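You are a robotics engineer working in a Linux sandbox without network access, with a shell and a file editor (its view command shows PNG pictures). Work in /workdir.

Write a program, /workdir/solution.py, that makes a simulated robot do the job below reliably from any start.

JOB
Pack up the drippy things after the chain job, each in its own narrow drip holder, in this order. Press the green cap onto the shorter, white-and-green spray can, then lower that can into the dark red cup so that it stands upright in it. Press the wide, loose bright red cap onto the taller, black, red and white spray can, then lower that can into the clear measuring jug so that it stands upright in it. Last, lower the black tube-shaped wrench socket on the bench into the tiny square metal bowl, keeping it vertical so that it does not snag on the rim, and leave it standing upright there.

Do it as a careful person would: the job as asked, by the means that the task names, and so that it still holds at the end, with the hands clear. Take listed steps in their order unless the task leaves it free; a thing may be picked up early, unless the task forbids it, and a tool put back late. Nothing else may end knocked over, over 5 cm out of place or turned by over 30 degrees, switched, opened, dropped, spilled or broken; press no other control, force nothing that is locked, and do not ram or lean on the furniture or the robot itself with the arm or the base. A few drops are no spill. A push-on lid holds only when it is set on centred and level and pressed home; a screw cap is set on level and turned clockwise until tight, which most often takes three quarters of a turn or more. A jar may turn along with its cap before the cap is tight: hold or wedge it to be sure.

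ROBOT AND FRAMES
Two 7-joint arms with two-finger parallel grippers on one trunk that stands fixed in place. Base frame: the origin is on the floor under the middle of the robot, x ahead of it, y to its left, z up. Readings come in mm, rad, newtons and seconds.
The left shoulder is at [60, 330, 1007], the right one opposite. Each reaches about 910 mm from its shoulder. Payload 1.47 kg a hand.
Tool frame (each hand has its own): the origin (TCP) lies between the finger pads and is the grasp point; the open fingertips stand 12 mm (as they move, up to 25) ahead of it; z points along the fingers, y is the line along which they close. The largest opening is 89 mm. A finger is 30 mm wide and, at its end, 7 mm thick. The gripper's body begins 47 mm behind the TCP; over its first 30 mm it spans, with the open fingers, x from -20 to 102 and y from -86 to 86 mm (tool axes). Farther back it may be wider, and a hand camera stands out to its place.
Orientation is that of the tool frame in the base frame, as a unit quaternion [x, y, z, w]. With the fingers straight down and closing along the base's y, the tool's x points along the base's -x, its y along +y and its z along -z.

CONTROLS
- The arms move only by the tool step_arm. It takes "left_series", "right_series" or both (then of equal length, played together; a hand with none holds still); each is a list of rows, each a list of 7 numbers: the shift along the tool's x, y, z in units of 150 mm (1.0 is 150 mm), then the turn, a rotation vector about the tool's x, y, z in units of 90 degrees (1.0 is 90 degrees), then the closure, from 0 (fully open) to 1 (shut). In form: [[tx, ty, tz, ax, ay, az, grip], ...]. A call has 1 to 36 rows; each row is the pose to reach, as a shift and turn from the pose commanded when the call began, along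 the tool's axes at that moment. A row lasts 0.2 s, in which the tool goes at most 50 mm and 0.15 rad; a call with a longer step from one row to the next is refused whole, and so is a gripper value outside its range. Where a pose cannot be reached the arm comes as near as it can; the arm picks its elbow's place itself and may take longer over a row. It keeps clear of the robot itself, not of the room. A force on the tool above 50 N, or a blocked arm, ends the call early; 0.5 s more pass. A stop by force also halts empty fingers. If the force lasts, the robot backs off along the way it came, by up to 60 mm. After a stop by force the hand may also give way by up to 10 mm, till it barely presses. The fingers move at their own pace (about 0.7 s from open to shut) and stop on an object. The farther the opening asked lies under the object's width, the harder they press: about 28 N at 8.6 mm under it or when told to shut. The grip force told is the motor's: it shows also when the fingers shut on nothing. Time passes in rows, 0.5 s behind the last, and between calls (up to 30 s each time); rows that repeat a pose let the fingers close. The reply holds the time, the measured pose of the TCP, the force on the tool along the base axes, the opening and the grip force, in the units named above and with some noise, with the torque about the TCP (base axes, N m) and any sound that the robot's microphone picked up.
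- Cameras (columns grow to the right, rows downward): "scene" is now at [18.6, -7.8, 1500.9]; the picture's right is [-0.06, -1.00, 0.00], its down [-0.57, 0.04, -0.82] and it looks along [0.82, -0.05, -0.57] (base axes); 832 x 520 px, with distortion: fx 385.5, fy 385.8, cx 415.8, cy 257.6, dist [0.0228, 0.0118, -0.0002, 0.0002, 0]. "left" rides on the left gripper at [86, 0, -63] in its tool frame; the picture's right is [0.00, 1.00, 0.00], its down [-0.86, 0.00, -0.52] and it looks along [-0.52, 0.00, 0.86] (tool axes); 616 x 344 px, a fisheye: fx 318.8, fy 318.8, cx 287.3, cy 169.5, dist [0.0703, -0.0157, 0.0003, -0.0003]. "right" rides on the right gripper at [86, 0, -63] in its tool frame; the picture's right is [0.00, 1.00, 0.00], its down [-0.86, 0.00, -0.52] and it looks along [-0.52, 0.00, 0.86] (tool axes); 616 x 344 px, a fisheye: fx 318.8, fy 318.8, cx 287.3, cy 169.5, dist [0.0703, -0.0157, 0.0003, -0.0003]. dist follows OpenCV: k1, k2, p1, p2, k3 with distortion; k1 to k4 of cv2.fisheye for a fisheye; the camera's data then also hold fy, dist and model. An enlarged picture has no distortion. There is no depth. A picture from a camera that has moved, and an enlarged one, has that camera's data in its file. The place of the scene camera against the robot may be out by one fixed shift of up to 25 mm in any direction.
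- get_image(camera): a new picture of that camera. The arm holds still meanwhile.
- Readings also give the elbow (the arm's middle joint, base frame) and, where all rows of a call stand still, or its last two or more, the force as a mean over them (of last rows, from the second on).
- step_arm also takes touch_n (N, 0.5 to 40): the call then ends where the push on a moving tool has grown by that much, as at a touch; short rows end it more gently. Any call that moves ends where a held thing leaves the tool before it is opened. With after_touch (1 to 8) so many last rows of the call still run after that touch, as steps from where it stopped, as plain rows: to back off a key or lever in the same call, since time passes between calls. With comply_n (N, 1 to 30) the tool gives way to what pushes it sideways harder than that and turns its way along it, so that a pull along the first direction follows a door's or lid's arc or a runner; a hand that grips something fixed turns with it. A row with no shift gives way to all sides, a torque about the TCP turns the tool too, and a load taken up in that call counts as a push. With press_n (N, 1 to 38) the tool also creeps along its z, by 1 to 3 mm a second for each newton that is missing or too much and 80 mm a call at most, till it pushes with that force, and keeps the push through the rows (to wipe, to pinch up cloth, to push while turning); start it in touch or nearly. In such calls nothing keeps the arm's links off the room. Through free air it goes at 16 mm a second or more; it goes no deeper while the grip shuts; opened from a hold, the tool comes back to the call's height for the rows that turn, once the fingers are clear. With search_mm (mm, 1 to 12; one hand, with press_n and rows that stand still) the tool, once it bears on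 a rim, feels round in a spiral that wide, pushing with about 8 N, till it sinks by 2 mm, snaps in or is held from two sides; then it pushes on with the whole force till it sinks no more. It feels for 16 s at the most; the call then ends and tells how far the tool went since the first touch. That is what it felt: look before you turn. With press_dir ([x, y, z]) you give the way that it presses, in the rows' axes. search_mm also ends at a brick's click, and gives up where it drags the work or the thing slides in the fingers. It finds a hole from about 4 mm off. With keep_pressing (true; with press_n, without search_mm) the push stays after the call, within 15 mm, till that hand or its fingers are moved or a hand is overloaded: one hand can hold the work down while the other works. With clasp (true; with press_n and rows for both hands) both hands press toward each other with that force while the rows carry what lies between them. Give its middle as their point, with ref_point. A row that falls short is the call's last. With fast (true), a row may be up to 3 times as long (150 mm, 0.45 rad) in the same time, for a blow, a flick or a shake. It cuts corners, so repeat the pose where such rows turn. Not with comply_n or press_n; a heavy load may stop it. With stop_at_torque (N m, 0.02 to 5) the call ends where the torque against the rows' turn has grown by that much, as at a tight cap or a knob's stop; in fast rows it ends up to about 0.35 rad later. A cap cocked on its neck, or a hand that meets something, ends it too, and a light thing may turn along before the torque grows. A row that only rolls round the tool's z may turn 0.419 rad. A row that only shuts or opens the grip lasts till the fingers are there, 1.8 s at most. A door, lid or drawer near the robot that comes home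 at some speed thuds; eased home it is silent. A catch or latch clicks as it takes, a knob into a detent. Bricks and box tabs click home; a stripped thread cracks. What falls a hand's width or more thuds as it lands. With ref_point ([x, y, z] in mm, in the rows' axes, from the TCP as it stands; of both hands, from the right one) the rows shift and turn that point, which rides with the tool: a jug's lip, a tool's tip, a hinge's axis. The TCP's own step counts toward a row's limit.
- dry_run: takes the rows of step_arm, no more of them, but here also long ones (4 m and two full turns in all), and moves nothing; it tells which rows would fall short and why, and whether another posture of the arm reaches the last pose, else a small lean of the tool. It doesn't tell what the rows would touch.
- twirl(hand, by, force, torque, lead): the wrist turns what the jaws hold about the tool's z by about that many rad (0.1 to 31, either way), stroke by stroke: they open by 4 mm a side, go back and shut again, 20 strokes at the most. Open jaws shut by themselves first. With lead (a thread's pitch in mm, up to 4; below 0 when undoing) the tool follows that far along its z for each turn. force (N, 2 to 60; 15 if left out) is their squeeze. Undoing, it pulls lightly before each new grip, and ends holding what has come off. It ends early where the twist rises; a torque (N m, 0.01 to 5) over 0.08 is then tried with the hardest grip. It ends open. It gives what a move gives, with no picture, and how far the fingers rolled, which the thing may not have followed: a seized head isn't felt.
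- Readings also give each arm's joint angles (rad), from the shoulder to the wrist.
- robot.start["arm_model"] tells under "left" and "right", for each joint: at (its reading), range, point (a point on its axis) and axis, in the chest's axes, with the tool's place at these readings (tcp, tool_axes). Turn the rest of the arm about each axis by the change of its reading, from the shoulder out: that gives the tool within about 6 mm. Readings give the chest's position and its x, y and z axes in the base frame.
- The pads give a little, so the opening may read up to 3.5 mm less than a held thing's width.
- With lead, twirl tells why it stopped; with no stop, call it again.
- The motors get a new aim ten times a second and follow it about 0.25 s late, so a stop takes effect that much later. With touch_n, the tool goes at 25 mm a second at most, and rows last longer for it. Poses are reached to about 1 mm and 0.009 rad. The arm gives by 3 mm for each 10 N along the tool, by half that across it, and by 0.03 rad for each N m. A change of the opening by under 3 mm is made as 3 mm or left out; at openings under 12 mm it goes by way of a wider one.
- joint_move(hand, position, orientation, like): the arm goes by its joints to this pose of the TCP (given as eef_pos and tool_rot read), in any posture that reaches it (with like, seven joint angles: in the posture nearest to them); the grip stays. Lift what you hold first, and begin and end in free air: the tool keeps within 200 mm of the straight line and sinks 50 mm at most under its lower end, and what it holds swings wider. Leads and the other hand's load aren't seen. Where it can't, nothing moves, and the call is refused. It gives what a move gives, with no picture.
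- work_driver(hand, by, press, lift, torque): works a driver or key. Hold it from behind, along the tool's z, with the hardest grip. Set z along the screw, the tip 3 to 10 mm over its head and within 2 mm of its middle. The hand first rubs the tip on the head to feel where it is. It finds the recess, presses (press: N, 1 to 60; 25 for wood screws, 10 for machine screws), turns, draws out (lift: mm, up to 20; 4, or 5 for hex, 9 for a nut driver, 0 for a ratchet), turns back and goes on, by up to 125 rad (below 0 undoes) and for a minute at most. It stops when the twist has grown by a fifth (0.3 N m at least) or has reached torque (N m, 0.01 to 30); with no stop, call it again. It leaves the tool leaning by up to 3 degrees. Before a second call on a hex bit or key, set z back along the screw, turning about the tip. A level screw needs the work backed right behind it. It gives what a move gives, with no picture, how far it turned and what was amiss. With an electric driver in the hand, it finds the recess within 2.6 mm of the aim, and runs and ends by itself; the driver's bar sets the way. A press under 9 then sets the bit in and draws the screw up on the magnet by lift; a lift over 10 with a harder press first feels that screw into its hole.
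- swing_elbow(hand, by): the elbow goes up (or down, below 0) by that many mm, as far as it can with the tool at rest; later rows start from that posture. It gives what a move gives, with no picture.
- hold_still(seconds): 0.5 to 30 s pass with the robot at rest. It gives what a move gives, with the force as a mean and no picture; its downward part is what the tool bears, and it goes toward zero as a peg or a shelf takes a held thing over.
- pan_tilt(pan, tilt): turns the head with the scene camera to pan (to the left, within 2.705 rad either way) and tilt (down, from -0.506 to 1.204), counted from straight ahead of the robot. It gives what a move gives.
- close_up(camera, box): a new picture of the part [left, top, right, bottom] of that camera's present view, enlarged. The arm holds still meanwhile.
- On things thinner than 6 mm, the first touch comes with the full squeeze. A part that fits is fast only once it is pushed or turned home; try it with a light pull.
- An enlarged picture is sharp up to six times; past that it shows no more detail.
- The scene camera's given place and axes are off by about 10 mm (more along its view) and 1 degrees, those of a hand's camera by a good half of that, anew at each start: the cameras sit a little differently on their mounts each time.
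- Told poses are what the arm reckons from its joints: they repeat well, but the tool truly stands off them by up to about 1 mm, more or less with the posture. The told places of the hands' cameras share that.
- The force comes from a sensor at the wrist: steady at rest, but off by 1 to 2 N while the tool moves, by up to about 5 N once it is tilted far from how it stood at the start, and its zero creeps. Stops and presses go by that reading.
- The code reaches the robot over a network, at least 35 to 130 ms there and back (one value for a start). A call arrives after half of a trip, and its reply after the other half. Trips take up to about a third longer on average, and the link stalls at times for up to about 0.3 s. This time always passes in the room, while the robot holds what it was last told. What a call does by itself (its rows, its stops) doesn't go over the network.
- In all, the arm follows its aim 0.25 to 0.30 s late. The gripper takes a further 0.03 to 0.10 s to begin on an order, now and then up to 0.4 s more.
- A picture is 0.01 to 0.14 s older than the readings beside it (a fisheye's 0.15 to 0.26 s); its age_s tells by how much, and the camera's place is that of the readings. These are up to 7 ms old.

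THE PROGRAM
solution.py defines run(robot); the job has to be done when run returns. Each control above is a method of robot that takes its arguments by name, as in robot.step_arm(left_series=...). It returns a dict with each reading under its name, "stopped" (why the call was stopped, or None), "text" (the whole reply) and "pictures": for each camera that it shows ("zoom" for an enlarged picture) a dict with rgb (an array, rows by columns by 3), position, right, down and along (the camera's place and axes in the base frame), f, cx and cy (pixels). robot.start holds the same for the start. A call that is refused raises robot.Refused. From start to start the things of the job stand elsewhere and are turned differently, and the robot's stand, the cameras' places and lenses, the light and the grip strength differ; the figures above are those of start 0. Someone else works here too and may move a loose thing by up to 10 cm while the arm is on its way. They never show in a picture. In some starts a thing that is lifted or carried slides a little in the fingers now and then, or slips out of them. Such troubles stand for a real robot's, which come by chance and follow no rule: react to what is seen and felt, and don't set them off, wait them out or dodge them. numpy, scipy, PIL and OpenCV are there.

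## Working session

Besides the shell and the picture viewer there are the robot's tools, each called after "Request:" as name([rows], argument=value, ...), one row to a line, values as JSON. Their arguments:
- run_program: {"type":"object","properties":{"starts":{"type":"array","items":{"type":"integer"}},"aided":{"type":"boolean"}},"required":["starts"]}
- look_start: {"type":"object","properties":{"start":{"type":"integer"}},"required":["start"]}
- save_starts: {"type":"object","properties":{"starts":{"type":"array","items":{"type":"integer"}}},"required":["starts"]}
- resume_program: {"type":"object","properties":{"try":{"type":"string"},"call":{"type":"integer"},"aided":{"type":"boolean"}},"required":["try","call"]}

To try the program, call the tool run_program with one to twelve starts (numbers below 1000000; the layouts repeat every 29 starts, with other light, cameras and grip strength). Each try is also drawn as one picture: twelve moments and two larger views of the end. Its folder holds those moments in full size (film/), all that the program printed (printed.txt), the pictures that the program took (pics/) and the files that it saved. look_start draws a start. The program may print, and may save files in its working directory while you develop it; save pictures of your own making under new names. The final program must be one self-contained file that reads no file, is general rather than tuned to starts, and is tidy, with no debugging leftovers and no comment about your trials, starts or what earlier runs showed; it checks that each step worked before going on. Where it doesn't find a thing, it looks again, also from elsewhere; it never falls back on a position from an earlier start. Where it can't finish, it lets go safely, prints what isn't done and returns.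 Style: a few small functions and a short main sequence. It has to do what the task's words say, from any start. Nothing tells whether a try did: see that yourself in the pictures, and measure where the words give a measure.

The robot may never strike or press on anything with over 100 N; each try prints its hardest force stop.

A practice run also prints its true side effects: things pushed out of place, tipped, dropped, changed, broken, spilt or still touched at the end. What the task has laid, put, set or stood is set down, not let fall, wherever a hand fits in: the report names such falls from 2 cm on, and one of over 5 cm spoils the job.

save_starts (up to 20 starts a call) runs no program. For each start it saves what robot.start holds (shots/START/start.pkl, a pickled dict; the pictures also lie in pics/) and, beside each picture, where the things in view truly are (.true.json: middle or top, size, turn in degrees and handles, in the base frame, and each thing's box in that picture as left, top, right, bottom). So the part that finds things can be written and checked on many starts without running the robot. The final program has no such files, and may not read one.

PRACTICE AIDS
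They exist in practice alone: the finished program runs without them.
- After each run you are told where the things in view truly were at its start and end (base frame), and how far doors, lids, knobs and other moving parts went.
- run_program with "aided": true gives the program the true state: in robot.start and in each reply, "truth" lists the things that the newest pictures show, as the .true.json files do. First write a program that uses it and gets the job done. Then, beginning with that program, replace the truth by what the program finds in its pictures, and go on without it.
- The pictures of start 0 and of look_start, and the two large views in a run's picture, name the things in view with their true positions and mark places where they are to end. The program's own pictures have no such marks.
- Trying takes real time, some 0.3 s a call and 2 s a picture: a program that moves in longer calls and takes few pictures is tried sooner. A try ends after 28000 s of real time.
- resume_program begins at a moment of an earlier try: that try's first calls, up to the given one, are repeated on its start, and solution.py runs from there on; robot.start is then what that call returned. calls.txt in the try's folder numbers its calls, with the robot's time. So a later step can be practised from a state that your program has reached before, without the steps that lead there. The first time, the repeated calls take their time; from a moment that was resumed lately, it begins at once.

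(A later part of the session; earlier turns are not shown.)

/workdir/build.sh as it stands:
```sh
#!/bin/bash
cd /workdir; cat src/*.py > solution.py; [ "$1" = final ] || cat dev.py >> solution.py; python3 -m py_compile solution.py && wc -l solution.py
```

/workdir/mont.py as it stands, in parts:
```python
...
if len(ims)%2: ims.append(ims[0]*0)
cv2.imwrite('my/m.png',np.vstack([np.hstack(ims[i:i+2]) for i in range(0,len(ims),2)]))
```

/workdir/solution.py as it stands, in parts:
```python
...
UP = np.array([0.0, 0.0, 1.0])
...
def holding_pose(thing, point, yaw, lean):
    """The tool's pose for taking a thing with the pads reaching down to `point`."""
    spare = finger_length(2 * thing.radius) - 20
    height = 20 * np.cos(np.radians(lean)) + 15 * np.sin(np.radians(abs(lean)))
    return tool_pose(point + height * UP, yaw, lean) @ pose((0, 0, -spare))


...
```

Request:
run_program(starts=[212,213,214,215,216,217,218,219,220,221,222,223], aided=false)

```text
start 212: the program ran to its end; ended at 379 s after 295 calls; force stops 0; side effects: none; picture: runs/032_start212/film.png
truly, at the start (base frame, mm): chain lube can middle [630.0, 215.0, 901.0], turned -79.0 degrees; dark red parts cup middle [769.0, 90.0, 843.0], turned 176.0 degrees; spray can middle [558.0, -502.0, 909.0], turned -134.0 degrees; measuring jug middle [587.0, -155.0, 892.0], turned 162.0 degrees; extra-large impact socket middle [508.0, 323.0, 840.0], turned 12.0 degrees; float bowl middle [646.0, 1.0, 832.0], turned -93.0 degrees
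truly, at the end (base frame, mm): chain lube can middle [769.0, 90.0, 905.0], turned -100.0 degrees; dark red parts cup middle [769.0, 90.0, 843.0], turned 176.0 degrees; spray can middle [601.0, -159.0, 913.0], turned -94.0 degrees; measuring jug middle [587.0, -155.0, 892.0], turned 162.0 degrees; extra-large impact socket middle [646.0, 2.0, 844.0], turned -16.0 degrees; float bowl middle [646.0, 1.0, 832.0], turned -93.0 degrees
truly, parts that move: right workbench drawer slides from 0 (shut) to 545 (open) mm: 0 at the start, 0 to 0 on the way, 0 at the end; left workbench drawer slides from 0 (shut) to 545 (open) mm: 0 at the start, 0 to 0 on the way, 0 at the end
the short can has not come along
the short can has not come along

start 213: the program ran to its end; ended at 309 s after 231 calls; force stops 0; side effects: none; picture: runs/032_start213/film.png
truly, at the start (base frame, mm): chain lube can middle [498.0, 413.0, 901.0], turned 1.0 degrees; dark red parts cup middle [607.0, 154.0, 843.0], turned -171.0 degrees; spray can middle [565.0, -456.0, 909.0], turned 147.0 degrees; measuring jug middle [623.0, -94.0, 892.0], turned -83.0 degrees; extra-large impact socket middle [520.0, -13.0, 840.0], turned -153.0 degrees; float bowl middle [516.0, 256.0, 832.0], turned -50.0 degrees
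truly, at the end (base frame, mm): chain lube can middle [608.0, 153.0, 905.0], turned -29.0 degrees; dark red parts cup middle [607.0, 154.0, 843.0], turned -171.0 degrees; spray can middle [623.0, -77.0, 913.0], turned 178.0 degrees; measuring jug middle [623.0, -94.0, 892.0], turned -83.0 degrees; extra-large impact socket middle [516.0, 256.0, 844.0], turned -133.0 degrees; float bowl middle [516.0, 256.0, 832.0], turned -50.0 degrees
truly, parts that move: right workbench drawer slides from 0 (shut) to 545 (open) mm: 0 at the start, 0 to 0 on the way, 0 at the end; left workbench drawer slides from 0 (shut) to 545 (open) mm: 0 at the start, 0 to 0 on the way, 0 at the end

start 214: the program ran to its end; ended at 317 s after 234 calls; force stops 0; side effects: none; picture: runs/032_start214/film.png
truly, at the start (base frame, mm): chain lube can middle [589.0, 165.0, 901.0], turned -99.0 degrees; dark red parts cup middle [601.0, 10.0, 843.0], turned 176.0 degrees; spray can middle [520.0, -521.0, 909.0], turned -10.0 degrees; measuring jug middle [540.0, -192.0, 892.0], turned -110.0 degrees; extra-large impact socket middle [618.0, 299.0, 840.0], turned -159.0 degrees; float bowl middle [457.0, -44.0, 832.0], turned -94.0 degrees
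truly, at the end (base frame, mm): chain lube can middle [601.0, 10.0, 905.0], turned -109.0 degrees; dark red parts cup middle [601.0, 10.0, 843.0], turned 176.0 degrees; spray can middle [547.0, -178.0, 913.0], turned 31.0 degrees; measuring jug middle [540.0, -192.0, 892.0], turned -110.0 degrees; extra-large impact socket middle [457.0, -44.0, 844.0], turned 161.0 degrees; float bowl middle [457.0, -44.0, 832.0], turned -94.0 degrees
truly, parts that move: left workbench drawer slides from 0 (shut) to 545 (open) mm: 0 at the start, 0 to 0 on the way, 0 at the end; right workbench drawer slides from 0 (shut) to 545 (open) mm: 0 at the start, 0 to 0 on the way, 0 at the end

start 215: the program ran to its end; ended at 471 s after 329 calls; force stops 0; side effects: lubricant can on the floor; lubricant can/cap on the floor; picture: runs/032_start215/film.png
truly, at the start (base frame, mm): chain lube can middle [535.0, 277.0, 901.0], turned 2.0 degrees; dark red parts cup middle [672.0, 98.0, 843.0], turned -25.0 degrees; spray can middle [599.0, -440.0, 909.0], turned -73.0 degrees; measuring jug middle [586.0, -86.0, 892.0], turned -2.0 degrees; extra-large impact socket middle [573.0, 192.0, 840.0], turned 152.0 degrees; float bowl middle [493.0, 126.0, 832.0], turned 72.0 degrees
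truly, at the end (base frame, mm): chain lube can middle [240.0, 209.0, 33.0], turned 87.0 degrees; dark red parts cup middle [672.0, 98.0, 843.0], turned -25.0 degrees; spray can middle [599.0, -440.0, 909.0], turned -73.0 degrees; measuring jug middle [586.0, -86.0, 892.0], turned -2.0 degrees; extra-large impact socket middle [578.0, 188.0, 840.0], turned 148.0 degrees; float bowl middle [493.0, 126.0, 832.0], turned 72.0 degrees
truly, parts that move: right workbench drawer slides from 0 (shut) to 545 (open) mm: 0 at the start, 0 to 0 on the way, 0 at the end; left workbench drawer slides from 0 (shut) to 545 (open) mm: 0 at the start, 0 to 0 on the way, 0 at the end
the short can has left the fingers
the short can is not found
the short can is not found
the short can is not found
the short can is not found
the short can is not found
the short can is not found
not done: short can to cup
not done: red cap to tall can
not done: tall can to jug
not done: socket to bowl

start 216: the program ran to its end; ended at 520 s after 355 calls; force stops 0; side effects: none; picture: runs/032_start216/film.png
truly, at the start (base frame, mm): chain lube can middle [589.0, 438.0, 901.0], turned 7.0 degrees; dark red parts cup middle [781.0, 109.0, 843.0], turned 8.0 degrees; spray can middle [697.0, -422.0, 909.0], turned -2.0 degrees; measuring jug middle [555.0, -101.0, 892.0], turned -12.0 degrees; extra-large impact socket middle [791.0, 23.0, 840.0], turned 69.0 degrees; float bowl middle [523.0, 155.0, 832.0], turned 95.0 degrees
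truly, at the end (base frame, mm): chain lube can middle [781.0, 108.0, 905.0], turned -33.0 degrees; dark red parts cup middle [781.0, 109.0, 843.0], turned 8.0 degrees; spray can middle [543.0, -100.0, 913.0], turned 39.0 degrees; measuring jug middle [555.0, -101.0, 892.0], turned -12.0 degrees; extra-large impact socket middle [523.0, 154.0, 844.0], turned 38.0 degrees; float bowl middle [523.0, 155.0, 832.0], turned 95.0 degrees
truly, parts that move: left workbench drawer slides from 0 (shut) to 545 (open) mm: 0 at the start, 0 to 0 on the way, 0 at the end; right workbench drawer slides from 0 (shut) to 545 (open) mm: 0 at the start, 0 to 0 on the way, 0 at the end
the short can has left the fingers
the tall can has left the fingers

start 217: the program ran to its end; ended at 358 s after 275 calls; force stops 0; side effects: none; picture: runs/032_start217/film.png
truly, at the start (base frame, mm): chain lube can middle [637.0, 202.0, 901.0], turned -46.0 degrees; dark red parts cup middle [809.0, 11.0, 843.0], turned -7.0 degrees; spray can middle [725.0, -323.0, 909.0], turned -131.0 degrees; measuring jug middle [552.0, -241.0, 892.0], turned 93.0 degrees; extra-large impact socket middle [485.0, 95.0, 840.0], turned 14.0 degrees; float bowl middle [526.0, 32.0, 832.0], turned -44.0 degrees
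truly, at the end (base frame, mm): chain lube can middle [809.0, 10.0, 905.0], turned -56.0 degrees; dark red parts cup middle [809.0, 11.0, 843.0], turned -7.0 degrees; spray can middle [555.0, -256.0, 913.0], turned -119.0 degrees; measuring jug middle [552.0, -241.0, 892.0], turned 93.0 degrees; extra-large impact socket middle [526.0, 32.0, 844.0], turned 23.0 degrees; float bowl middle [526.0, 32.0, 832.0], turned -44.0 degrees; lid middle [555.0, -256.0, 997.0], turned -1.0 degrees
truly, parts that move: left workbench drawer slides from 0 (shut) to 545 (open) mm: 0 at the start, 0 to 0 on the way, 0 at the end; right workbench drawer slides from 0 (shut) to 545 (open) mm: 0 at the start, 0 to 0 on the way, 0 at the end
the tall can has not come along

start 218: the program ran to its end; ended at 1133 s after 568 calls; force stops 0; side effects: float bowl was pushed out of place; picture: runs/032_start218/film.png
truly, at the start (base frame, mm): chain lube can middle [502.0, 258.0, 901.0], turned 54.0 degrees; dark red parts cup middle [784.0, 11.0, 843.0], turned -91.0 degrees; spray can middle [720.0, -232.0, 909.0], turned 38.0 degrees; measuring jug middle [586.0, -229.0, 892.0], turned 95.0 degrees; extra-large impact socket middle [553.0, 109.0, 840.0], turned 12.0 degrees; float bowl middle [648.0, 143.0, 832.0], turned 82.0 degrees
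truly, at the end (base frame, mm): chain lube can middle [731.0, -423.0, 853.0], turned -29.0 degrees; dark red parts cup middle [784.0, 11.0, 843.0], turned -91.0 degrees; spray can middle [720.0, -232.0, 909.0], turned 38.0 degrees; measuring jug middle [586.0, -229.0, 892.0], turned 95.0 degrees; extra-large impact socket middle [541.0, 100.0, 840.0], turned 13.0 degrees; float bowl middle [677.0, 189.0, 832.0], turned 61.0 degrees; lid middle [590.0, -370.0, 846.0], turned 0.0 degrees
truly, parts that move: right workbench drawer slides from 0 (shut) to 545 (open) mm: 0 at the start, 0 to 0 on the way, 0 at the end; left workbench drawer slides from 0 (shut) to 545 (open) mm: 0 at the start, 0 to 0 on the way, 0 at the end
the short can has left the fingers
the short can has not come down on its seat
the short can has not come down on its seat
the short can has not come down on its seat
the short can has not come down on its seat
the short can has not come down on its seat
the short can has not come down on its seat
the short can has not come down on its seat
the short can has not come down on its seat
the short can has not come down on its seat
the short can has left the fingers
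the short can is not between the fingers
the hand met something beside the short can
the hand met something beside the short can
the short can has left the fingers
the short can is not found
the short can has left the fingers
the short can has not come down on its seat
the hand met something beside the short can
not done: green cap to short can
not done: short can to cup
not done: red cap to tall can
not done: tall can to jug
not done: socket to bowl

start 219: the program ran to its end; ended at 386 s after 273 calls; force stops 0; side effects: none; picture: runs/032_start219/film.png
truly, at the start (base frame, mm): chain lube can middle [530.0, 232.0, 901.0], turned -127.0 degrees; dark red parts cup middle [812.0, 97.0, 843.0], turned -149.0 degrees; spray can middle [674.0, -277.0, 909.0], turned -91.0 degrees; measuring jug middle [636.0, 10.0, 892.0], turned 84.0 degrees; extra-large impact socket middle [657.0, 147.0, 840.0], turned 9.0 degrees; float bowl middle [526.0, -164.0, 832.0], turned -143.0 degrees
truly, at the end (base frame, mm): chain lube can middle [812.0, 97.0, 905.0], turned -137.0 degrees; dark red parts cup middle [812.0, 97.0, 843.0], turned -149.0 degrees; spray can middle [635.0, -5.0, 913.0], turned -71.0 degrees; measuring jug middle [636.0, 10.0, 892.0], turned 84.0 degrees; extra-large impact socket middle [527.0, -164.0, 844.0], turned 38.0 degrees; float bowl middle [526.0, -164.0, 832.0], turned -143.0 degrees
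truly, parts that move: right workbench drawer slides from 0 (shut) to 545 (open) mm: 0 at the start, 0 to 0 on the way, 0 at the end; left workbench drawer slides from 0 (shut) to 545 (open) mm: 0 at the start, 0 to 0 on the way, 0 at the end
the tall can has not come along

start 220: the program ran to its end; ended at 518 s after 349 calls; force stops 0; side effects: none; picture: runs/032_start220/film.png
truly, at the start (base frame, mm): chain lube can middle [683.0, 305.0, 901.0], turned -33.0 degrees; dark red parts cup middle [801.0, 143.0, 843.0], turned -144.0 degrees; spray can middle [697.0, -207.0, 909.0], turned 80.0 degrees; measuring jug middle [637.0, -53.0, 892.0], turned 170.0 degrees; extra-large impact socket middle [594.0, 234.0, 840.0], turned -47.0 degrees; float bowl middle [620.0, 65.0, 832.0], turned -76.0 degrees
truly, at the end (base frame, mm): chain lube can middle [801.0, 143.0, 905.0], turned -153.0 degrees; dark red parts cup middle [801.0, 143.0, 843.0], turned -144.0 degrees; spray can middle [652.0, -53.0, 913.0], turned 90.0 degrees; measuring jug middle [637.0, -53.0, 892.0], turned 170.0 degrees; extra-large impact socket middle [619.0, 66.0, 844.0], turned -67.0 degrees; float bowl middle [620.0, 65.0, 832.0], turned -76.0 degrees
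truly, parts that move: left workbench drawer slides from 0 (shut) to 545 (open) mm: 0 at the start, 0 to 0 on the way, 0 at the end; right workbench drawer slides from 0 (shut) to 545 (open) mm: 0 at the start, 0 to 0 on the way, 0 at the end
the short can has left the fingers
the hand met something beside the short can

start 221: the program ran to its end; ended at 312 s after 234 calls; force stops 0; side effects: none; picture: runs/032_start221/film.png
truly, at the start (base frame, mm): chain lube can middle [506.0, 320.0, 901.0], turned -148.0 degrees; dark red parts cup middle [841.0, 176.0, 843.0], turned -166.0 degrees; spray can middle [633.0, -168.0, 909.0], turned 169.0 degrees; measuring jug middle [543.0, 10.0, 892.0], turned -115.0 degrees; extra-large impact socket middle [572.0, 179.0, 840.0], turned -108.0 degrees; float bowl middle [722.0, 117.0, 832.0], turned -125.0 degrees; lid middle [590.0, -320.0, 846.0], turned 0.0 degrees
truly, at the end (base frame, mm): chain lube can middle [843.0, 177.0, 905.0], turned -158.0 degrees; dark red parts cup middle [841.0, 176.0, 843.0], turned -166.0 degrees; spray can middle [550.0, 23.0, 913.0], turned 178.0 degrees; measuring jug middle [543.0, 10.0, 892.0], turned -115.0 degrees; extra-large impact socket middle [723.0, 118.0, 844.0], turned -108.0 degrees; float bowl middle [722.0, 117.0, 832.0], turned -125.0 degrees
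truly, parts that move: right workbench drawer slides from 0 (shut) to 545 (open) mm: 0 at the start, 0 to 0 on the way, 0 at the end; left workbench drawer slides from 0 (shut) to 545 (open) mm: 0 at the start, 0 to 0 on the way, 0 at the end

start 222: the program ran to its end; ended at 323 s after 247 calls; force stops 0; side effects: none; picture: runs/032_start222/film.png
truly, at the start (base frame, mm): chain lube can middle [678.0, 245.0, 901.0], turned 59.0 degrees; dark red parts cup middle [882.0, 118.0, 843.0], turned -95.0 degrees; spray can middle [546.0, -288.0, 909.0], turned -174.0 degrees; measuring jug middle [686.0, -191.0, 892.0], turned -4.0 degrees; extra-large impact socket middle [765.0, 30.0, 840.0], turned -96.0 degrees; float bowl middle [545.0, 165.0, 832.0], turned -127.0 degrees
truly, at the end (base frame, mm): chain lube can middle [883.0, 119.0, 905.0], turned 59.0 degrees; dark red parts cup middle [882.0, 118.0, 843.0], turned -95.0 degrees; spray can middle [672.0, -191.0, 913.0], turned -164.0 degrees; measuring jug middle [686.0, -191.0, 892.0], turned -4.0 degrees; extra-large impact socket middle [545.0, 164.0, 844.0], turned -95.0 degrees; float bowl middle [545.0, 165.0, 832.0], turned -127.0 degrees
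truly, parts that move: left workbench drawer slides from 0 (shut) to 545 (open) mm: 0 at the start, 0 to 0 on the way, 0 at the end; right workbench drawer slides from 0 (shut) to 545 (open) mm: 0 at the start, 0 to 0 on the way, 0 at the end

start 223: the program ran to its end; ended at 340 s after 247 calls; force stops 0; side effects: none; picture: runs/032_start223/film.png
truly, at the start (base frame, mm): chain lube can middle [678.0, 426.0, 901.0], turned 90.0 degrees; dark red parts cup middle [679.0, 245.0, 843.0], turned 104.0 degrees; spray can middle [635.0, -472.0, 909.0], turned 162.0 degrees; measuring jug middle [599.0, -194.0, 892.0], turned -105.0 degrees; extra-large impact socket middle [782.0, 3.0, 840.0], turned -6.0 degrees; float bowl middle [548.0, 199.0, 832.0], turned -14.0 degrees
truly, at the end (base frame, mm): chain lube can middle [679.0, 245.0, 905.0], turned 70.0 degrees; dark red parts cup middle [679.0, 245.0, 843.0], turned 104.0 degrees; spray can middle [605.0, -179.0, 913.0], turned -177.0 degrees; measuring jug middle [599.0, -194.0, 892.0], turned -105.0 degrees; extra-large impact socket middle [548.0, 200.0, 844.0], turned 4.0 degrees; float bowl middle [548.0, 199.0, 832.0], turned -14.0 degrees
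truly, parts that move: right workbench drawer slides from 0 (shut) to 545 (open) mm: 0 at the start, 0 to 0 on the way, 0 at the end; left workbench drawer slides from 0 (shut) to 545 (open) mm: 0 at the start, 0 to 0 on the way, 0 at the end
```

View /workdir/runs/032_start218/film.png

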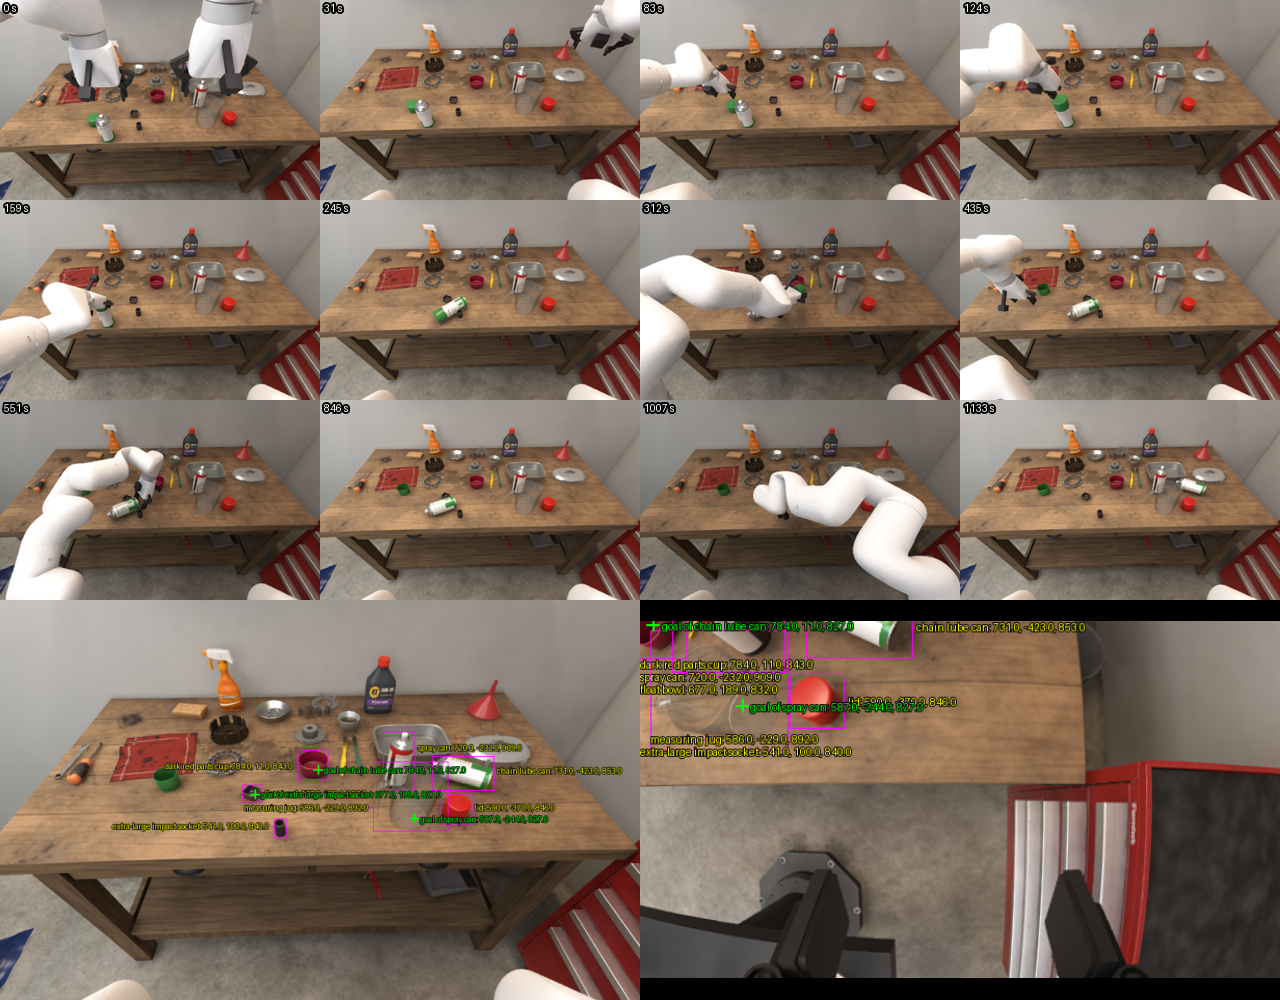

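View /workdir/runs/032_start215/film.png

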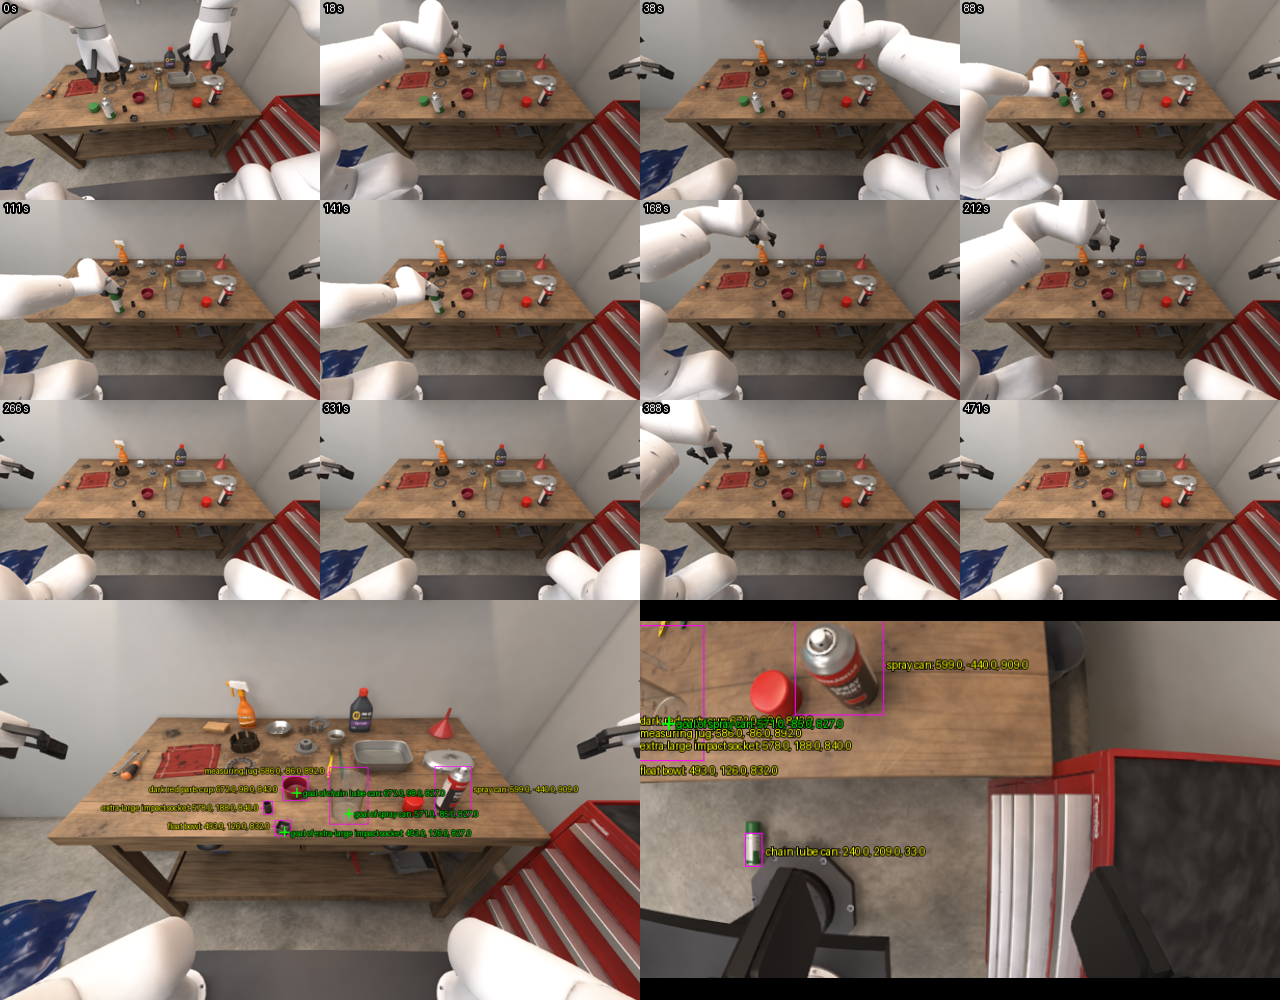

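```bash
cd /workdir && ls runs/032_start218/pics | grep png | sed -n 24,90p | tr '\n' ' '; echo; awk '$1>=88 && $1<=200 {printf "%s:%s:%s ", $1,$2,substr($4,1,5)}' runs/032_start218/calls.txt
```

```text
072_left.png 073_zoom.png 089_left.png 090_zoom.png 107_zoom.png 108_zoom.png 109_zoom.png 115_left.png 116_zoom.png 119_left.png 120_zoom.png 126_left.png 127_zoom.png 131_left.png 132_zoom.png 140_zoom.png 141_zoom.png 142_zoom.png 145_left.png 148_left.png 152_left.png 155_left.png 161_right.png 164_right.png 167_right.png 171_right.png 181_left.png 182_zoom.png 185_left.png 186_zoom.png 192_left.png 193_zoom.png 197_left.png 198_zoom.png 207_left.png 208_zoom.png 217_left.png 218_zoom.png 227_left.png 228_zoom.png 237_left.png 238_zoom.png 246_left.png 247_zoom.png 256_left.png 257_zoom.png 266_left.png 267_zoom.png 275_left.png 276_zoom.png 285_left.png 286_zoom.png 296_zoom.png 297_zoom.png 298_zoom.png 301_left.png 305_left.png 308_left.png 311_left.png 316_right.png 319_right.png 322_right.png 326_right.png 335_left.png 336_zoom.png 339_left.png 340_zoom.png 
88:141.8:step_ 89:142.8:joint 90:142.8:close 91:142.9:close 92:143.0:close 93:144.6:dry_r 94:146.0:step_ 95:150.1:step_ 96:151.1:hold_ 97:151.2:get_i 98:151.3:close 99:153.2:step_ 100:154.3:hold_ 101:154.3:get_i 102:154.4:close 103:157.5:step_ 104:159.0:step_ 105:160.2:step_ 106:161.3:hold_ 107:161.3:get_i 108:161.4:close 109:162.3:dry_r 110:165.7:step_ 111:166.8:hold_ 112:166.9:get_i 113:167.0:close 114:169.6:step_ 115:171.0:step_ 116:177.6:step_ 117:178.8:joint 118:179.6:joint 119:179.7:close 120:179.8:close 121:179.9:close 122:182.1:step_ 123:183.2:hold_ 124:183.2:get_i 125:185.0:step_ 126:186.1:hold_ 127:186.2:get_i 128:188.1:step_ 129:189.1:hold_ 130:189.2:get_i 131:191.6:step_ 132:192.7:hold_ 133:192.7:get_i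 134:195.9:step_ 135:197.2:joint 136:199.2:step_ 137:200.5:hold_ 138:200.6:get_i 139:202.4:step_ 140:203.5:hold_ 141:203.6:get_i 142:205.4:step_ 143:206.5:hold_ 144:206.5:get_i 145:209.0:step_ 146:210.1:hold_ 147:210.1:get_i 148:213.4:step_ 149:214.6:joint 150:245.4:joint 151:263.5:dry_r 152:264.4:step_ 153:269.1:step_ 154:270.2:hold_ 155:270.2:get_i 156:270.3:close 157:272.3:step_ 158:273.3:hold_ 159:273.5:get_i 160:273.6:close 161:277.0:step_ 162:278.7:step_ 163:280.9:step_ 164:282.0:hold_ 165:282.0:get_i 166:282.1:close 167:284.3:dry_r 168:287.1:step_ 169:288.1:hold_ 170:288.2:get_i 171:288.3:close 172:290.0:step_ 173:290.9:step_ 174:296.7:step_ 175:298.4:step_ 176:300.0:dry_r 177:302.3:step_ 178:303.4:hold_ 179:303.4:get_i 180:303.5:close 181:305.8:step_ 182:306.6:step_ 183:312.4:step_ 184:314.0:step_ 185:315.0:dry_r 186:318.1:step_ 187:319.2:hold_ 188:319.3:get_i 189:319.4:close 190:320.9:step_ 191:321.7:step_ 192:327.6:step_ 193:329.2:step_ 194:330.1:dry_r 195:332.4:step_ 196:333.5:hold_ 197:333.6:get_i 198:333.7:close 199:335.1:step_ 200:336.1:step_ 
```

```bash
cd /workdir && cat > mp.py <<'E'
import cv2,numpy as np,sys,glob
d=f'runs/{sys.argv[1]}/pics/'; ims=[]
for n in sys.argv[2:]:
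    f=glob.glob(d+f'{int(n):03d}_*.png')[0]; im=cv2.imread(f); k=min(616/im.shape[1],344/im.shape[0]); im=cv2.resize(im,None,fx=k,fy=k)
    c=np.zeros((344,616,3),np.uint8); c[:im.shape[0],:im.shape[1]]=im; cv2.putText(c,n,(5,20),0,.7,(0,255,255),2); ims.append(c)
ims+=[0*ims[0]]*(len(ims)%2)
cv2.imwrite('my/m.png',np.vstack([np.hstack(ims[i:i+2]) for i in range(0,len(ims),2)]))
E
python3 mp.py 032_start218 131 132 185 186 192 193 197 198
```

```text
(no output)
```

View /workdir/my/m.png

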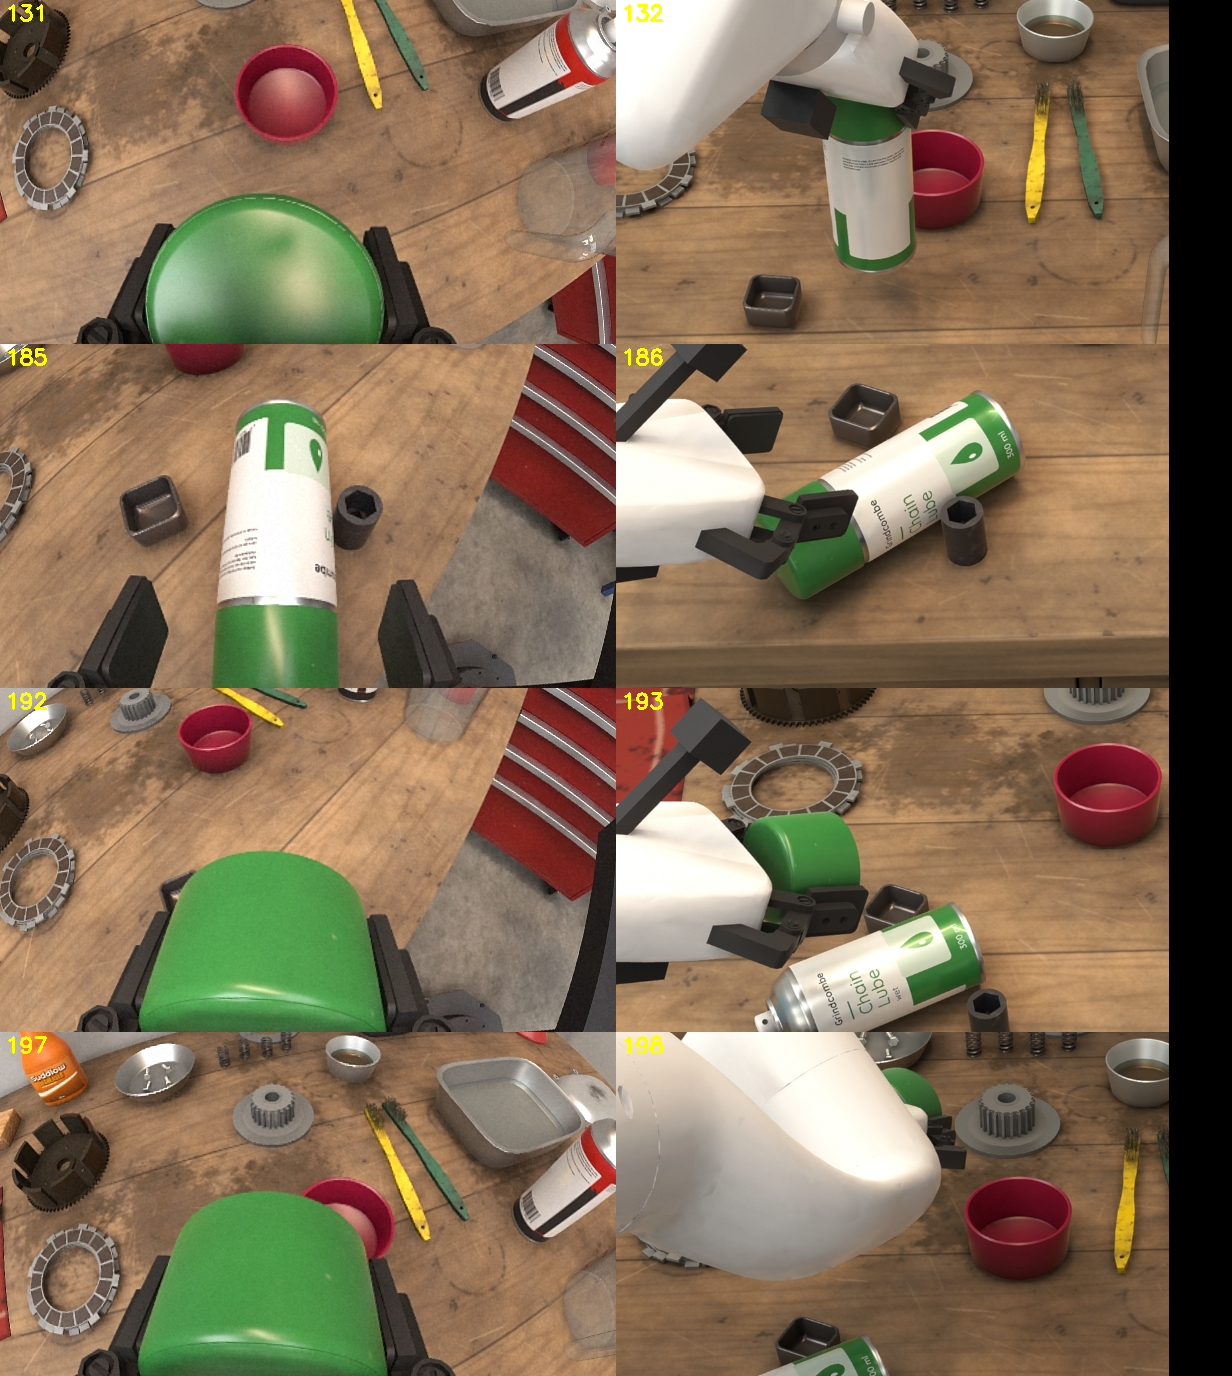

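```bash
cd /workdir && rm -rf src_v5 && cp -r src src_v5 && cp solution.py my/solution_032.py && cat > harness3.py <<'E'

# ======== test harness: short can only, held by its body
_holds = holds
def holds(thing):
    if thing.name == 'short can' and thing.upright:
        return [[holding_pose(thing, thing.foot + 80 * UP, yaw, lean) for yaw in range(0, 360, 10)] for lean in (83, 90)]
    return _holds(thing)
_os = open_steps
def open_steps(rig): return [s for s in _os(rig) if s[0].name in ('green cap', 'short can')]
_mk = make_things
def make_things():
    t = _mk(); t['short can'].grip = 80; return t
ROUNDS = 7
E
./build.sh && cat harness3.py >> solution.py && python3 -m py_compile solution.py
```

```text
1366 solution.py
```

Request:
run_program(starts=[5,103,116,205,212,215,216,218,220], aided=true)

```text
start 5: the program ran to its end; ended at 168 s after 116 calls; force stops 0; side effects: none; picture: runs/033_start5/film.png
truly, at the start (base frame, mm): chain lube can middle [649.0, 153.0, 901.0], turned -177.0 degrees; dark red parts cup middle [688.0, 43.0, 843.0], turned 101.0 degrees; spray can middle [643.0, -524.0, 909.0], turned -127.0 degrees; measuring jug middle [574.0, -123.0, 892.0], turned -90.0 degrees; extra-large impact socket middle [574.0, 152.0, 840.0], turned -63.0 degrees; float bowl middle [620.0, 230.0, 832.0], turned 132.0 degrees
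truly, at the end (base frame, mm): chain lube can middle [690.0, 42.0, 905.0], turned 128.0 degrees; dark red parts cup middle [688.0, 43.0, 843.0], turned 101.0 degrees; spray can middle [643.0, -524.0, 909.0], turned -127.0 degrees; measuring jug middle [574.0, -123.0, 892.0], turned -90.0 degrees; extra-large impact socket middle [574.0, 152.0, 840.0], turned -63.0 degrees; float bowl middle [620.0, 230.0, 832.0], turned 132.0 degrees; lid middle [590.0, -370.0, 846.0], turned 0.0 degrees
truly, parts that move: right workbench drawer slides from 0 (shut) to 545 (open) mm: 0 at the start, 0 to 0 on the way, 0 at the end; left workbench drawer slides from 0 (shut) to 545 (open) mm: 0 at the start, 0 to 0 on the way, 0 at the end

start 103: the program ran to its end; ended at 169 s after 116 calls; force stops 0; side effects: none; picture: runs/033_start103/film.png
truly, at the start (base frame, mm): chain lube can middle [530.0, 232.0, 901.0], turned -127.0 degrees; dark red parts cup middle [812.0, 97.0, 843.0], turned -149.0 degrees; spray can middle [674.0, -277.0, 909.0], turned -91.0 degrees; measuring jug middle [636.0, 10.0, 892.0], turned 84.0 degrees; extra-large impact socket middle [657.0, 147.0, 840.0], turned 9.0 degrees; float bowl middle [526.0, -164.0, 832.0], turned -143.0 degrees
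truly, at the end (base frame, mm): chain lube can middle [813.0, 97.0, 905.0], turned -126.0 degrees; dark red parts cup middle [812.0, 97.0, 843.0], turned -149.0 degrees; spray can middle [674.0, -277.0, 909.0], turned -91.0 degrees; measuring jug middle [636.0, 10.0, 892.0], turned 84.0 degrees; extra-large impact socket middle [657.0, 147.0, 840.0], turned 9.0 degrees; float bowl middle [526.0, -164.0, 832.0], turned -143.0 degrees; lid middle [590.0, -370.0, 846.0], turned 0.0 degrees
truly, parts that move: right workbench drawer slides from 0 (shut) to 545 (open) mm: 0 at the start, 0 to 0 on the way, 0 at the end; left workbench drawer slides from 0 (shut) to 545 (open) mm: 0 at the start, 0 to 0 on the way, 0 at the end

start 116: the program ran to its end; ended at 172 s after 120 calls; force stops 0; side effects: none; picture: runs/033_start116/film.png
truly, at the start (base frame, mm): chain lube can middle [652.0, 153.0, 901.0], turned 60.0 degrees; dark red parts cup middle [795.0, 74.0, 843.0], turned -77.0 degrees; spray can middle [671.0, -512.0, 909.0], turned -25.0 degrees; measuring jug middle [601.0, -143.0, 892.0], turned -105.0 degrees; extra-large impact socket middle [563.0, 190.0, 840.0], turned -53.0 degrees; float bowl middle [651.0, 15.0, 832.0], turned 157.0 degrees
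truly, at the end (base frame, mm): chain lube can middle [806.0, 77.0, 905.0], turned 53.0 degrees; dark red parts cup middle [802.0, 75.0, 843.0], turned -76.0 degrees; spray can middle [671.0, -512.0, 909.0], turned -25.0 degrees; measuring jug middle [601.0, -143.0, 892.0], turned -105.0 degrees; extra-large impact socket middle [563.0, 190.0, 840.0], turned -53.0 degrees; float bowl middle [651.0, 15.0, 832.0], turned 157.0 degrees; lid middle [590.0, -370.0, 846.0], turned 0.0 degrees
truly, parts that move: right workbench drawer slides from 0 (shut) to 545 (open) mm: 0 at the start, 0 to 0 on the way, 0 at the end; left workbench drawer slides from 0 (shut) to 545 (open) mm: 0 at the start, 0 to 0 on the way, 0 at the end

start 205: the program ran to its end; ended at 169 s after 115 calls; force stops 0; side effects: none; picture: runs/033_start205/film.png
truly, at the start (base frame, mm): chain lube can middle [678.0, 142.0, 901.0], turned 93.0 degrees; dark red parts cup middle [838.0, 90.0, 843.0], turned 134.0 degrees; spray can middle [639.0, -520.0, 909.0], turned 51.0 degrees; measuring jug middle [567.0, -153.0, 892.0], turned -20.0 degrees; extra-large impact socket middle [502.0, 112.0, 840.0], turned 66.0 degrees; float bowl middle [695.0, 59.0, 832.0], turned -31.0 degrees
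truly, at the end (base frame, mm): chain lube can middle [838.0, 89.0, 905.0], turned 105.0 degrees; dark red parts cup middle [838.0, 90.0, 843.0], turned 134.0 degrees; spray can middle [639.0, -520.0, 909.0], turned 51.0 degrees; measuring jug middle [567.0, -153.0, 892.0], turned -20.0 degrees; extra-large impact socket middle [502.0, 112.0, 840.0], turned 66.0 degrees; float bowl middle [695.0, 59.0, 832.0], turned -31.0 degrees; lid middle [590.0, -370.0, 846.0], turned 0.0 degrees
truly, parts that move: right workbench drawer slides from 0 (shut) to 545 (open) mm: 0 at the start, 0 to 0 on the way, 0 at the end; left workbench drawer slides from 0 (shut) to 545 (open) mm: 0 at the start, 0 to 0 on the way, 0 at the end

start 212: the program ran to its end; ended at 171 s after 116 calls; force stops 0; side effects: none; picture: runs/033_start212/film.png
truly, at the start (base frame, mm): chain lube can middle [630.0, 215.0, 901.0], turned -79.0 degrees; dark red parts cup middle [769.0, 90.0, 843.0], turned 176.0 degrees; spray can middle [558.0, -502.0, 909.0], turned -134.0 degrees; measuring jug middle [587.0, -155.0, 892.0], turned 162.0 degrees; extra-large impact socket middle [508.0, 323.0, 840.0], turned 12.0 degrees; float bowl middle [646.0, 1.0, 832.0], turned -93.0 degrees
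truly, at the end (base frame, mm): chain lube can middle [771.0, 92.0, 905.0], turned -109.0 degrees; dark red parts cup middle [769.0, 90.0, 843.0], turned 177.0 degrees; spray can middle [558.0, -502.0, 909.0], turned -134.0 degrees; measuring jug middle [587.0, -155.0, 892.0], turned 162.0 degrees; extra-large impact socket middle [508.0, 323.0, 840.0], turned 12.0 degrees; float bowl middle [646.0, 1.0, 832.0], turned -93.0 degrees; lid middle [590.0, -370.0, 846.0], turned 0.0 degrees
truly, parts that move: left workbench drawer slides from 0 (shut) to 545 (open) mm: 0 at the start, 0 to 0 on the way, 0 at the end

start 215: the program ran to its end; ended at 180 s after 115 calls; force stops 0; side effects: none; picture: runs/033_start215/film.png
truly, at the start (base frame, mm): chain lube can middle [535.0, 277.0, 901.0], turned 2.0 degrees; dark red parts cup middle [672.0, 98.0, 843.0], turned -25.0 degrees; spray can middle [599.0, -440.0, 909.0], turned -73.0 degrees; measuring jug middle [586.0, -86.0, 892.0], turned -2.0 degrees; extra-large impact socket middle [573.0, 192.0, 840.0], turned 152.0 degrees; float bowl middle [493.0, 126.0, 832.0], turned 72.0 degrees
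truly, at the end (base frame, mm): chain lube can middle [672.0, 99.0, 905.0], turned -19.0 degrees; dark red parts cup middle [672.0, 98.0, 843.0], turned -25.0 degrees; spray can middle [599.0, -440.0, 909.0], turned -73.0 degrees; measuring jug middle [586.0, -86.0, 892.0], turned -2.0 degrees; extra-large impact socket middle [573.0, 192.0, 840.0], turned 152.0 degrees; float bowl middle [493.0, 126.0, 832.0], turned 72.0 degrees
truly, parts that move: right workbench drawer slides from 0 (shut) to 545 (open) mm: 0 at the start, 0 to 0 on the way, 0 at the end; left workbench drawer slides from 0 (shut) to 545 (open) mm: 0 at the start, 0 to 0 on the way, 0 at the end

start 216: the program ran to its end; ended at 166 s after 116 calls; force stops 0; side effects: none; picture: runs/033_start216/film.png
truly, at the start (base frame, mm): chain lube can middle [589.0, 438.0, 901.0], turned 7.0 degrees; dark red parts cup middle [781.0, 109.0, 843.0], turned 8.0 degrees; spray can middle [697.0, -422.0, 909.0], turned -2.0 degrees; measuring jug middle [555.0, -101.0, 892.0], turned -12.0 degrees; extra-large impact socket middle [791.0, 23.0, 840.0], turned 69.0 degrees; float bowl middle [523.0, 155.0, 832.0], turned 95.0 degrees
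truly, at the end (base frame, mm): chain lube can middle [781.0, 108.0, 905.0], turned -34.0 degrees; dark red parts cup middle [781.0, 109.0, 843.0], turned 8.0 degrees; spray can middle [697.0, -422.0, 909.0], turned -2.0 degrees; measuring jug middle [555.0, -101.0, 892.0], turned -12.0 degrees; extra-large impact socket middle [791.0, 23.0, 840.0], turned 69.0 degrees; float bowl middle [523.0, 155.0, 832.0], turned 95.0 degrees; lid middle [590.0, -370.0, 846.0], turned 0.0 degrees
truly, parts that move: left workbench drawer slides from 0 (shut) to 545 (open) mm: 0 at the start, 0 to 0 on the way, 0 at the end

start 218: the program ran to its end; ended at 199 s after 133 calls; force stops 0; side effects: none; picture: runs/033_start218/film.png
truly, at the start (base frame, mm): chain lube can middle [502.0, 258.0, 901.0], turned 54.0 degrees; dark red parts cup middle [784.0, 11.0, 843.0], turned -91.0 degrees; spray can middle [720.0, -232.0, 909.0], turned 38.0 degrees; measuring jug middle [586.0, -229.0, 892.0], turned 95.0 degrees; extra-large impact socket middle [553.0, 109.0, 840.0], turned 12.0 degrees; float bowl middle [648.0, 143.0, 832.0], turned 82.0 degrees
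truly, at the end (base frame, mm): chain lube can middle [784.0, 12.0, 905.0], turned 38.0 degrees; dark red parts cup middle [784.0, 11.0, 843.0], turned -91.0 degrees; spray can middle [720.0, -232.0, 909.0], turned 38.0 degrees; measuring jug middle [586.0, -229.0, 892.0], turned 95.0 degrees; extra-large impact socket middle [553.0, 109.0, 840.0], turned 12.0 degrees; float bowl middle [648.0, 143.0, 832.0], turned 82.0 degrees; lid middle [590.0, -370.0, 846.0], turned 0.0 degrees
truly, parts that move: left workbench drawer slides from 0 (shut) to 545 (open) mm: 0 at the start, 0 to 0 on the way, 0 at the end

start 220: the program ran to its end; ended at 172 s after 116 calls; force stops 0; side effects: none; picture: runs/033_start220/film.png
truly, at the start (base frame, mm): chain lube can middle [683.0, 305.0, 901.0], turned -33.0 degrees; dark red parts cup middle [801.0, 143.0, 843.0], turned -144.0 degrees; spray can middle [697.0, -207.0, 909.0], turned 80.0 degrees; measuring jug middle [637.0, -53.0, 892.0], turned 170.0 degrees; extra-large impact socket middle [594.0, 234.0, 840.0], turned -47.0 degrees; float bowl middle [620.0, 65.0, 832.0], turned -76.0 degrees
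truly, at the end (base frame, mm): chain lube can middle [801.0, 143.0, 905.0], turned -73.0 degrees; dark red parts cup middle [801.0, 143.0, 843.0], turned -143.0 degrees; spray can middle [697.0, -207.0, 909.0], turned 80.0 degrees; measuring jug middle [637.0, -53.0, 892.0], turned 170.0 degrees; extra-large impact socket middle [594.0, 234.0, 840.0], turned -47.0 degrees; float bowl middle [620.0, 65.0, 832.0], turned -76.0 degrees
truly, parts that move: left workbench drawer slides from 0 (shut) to 545 (open) mm: 0 at the start, 0 to 0 on the way, 0 at the end
```

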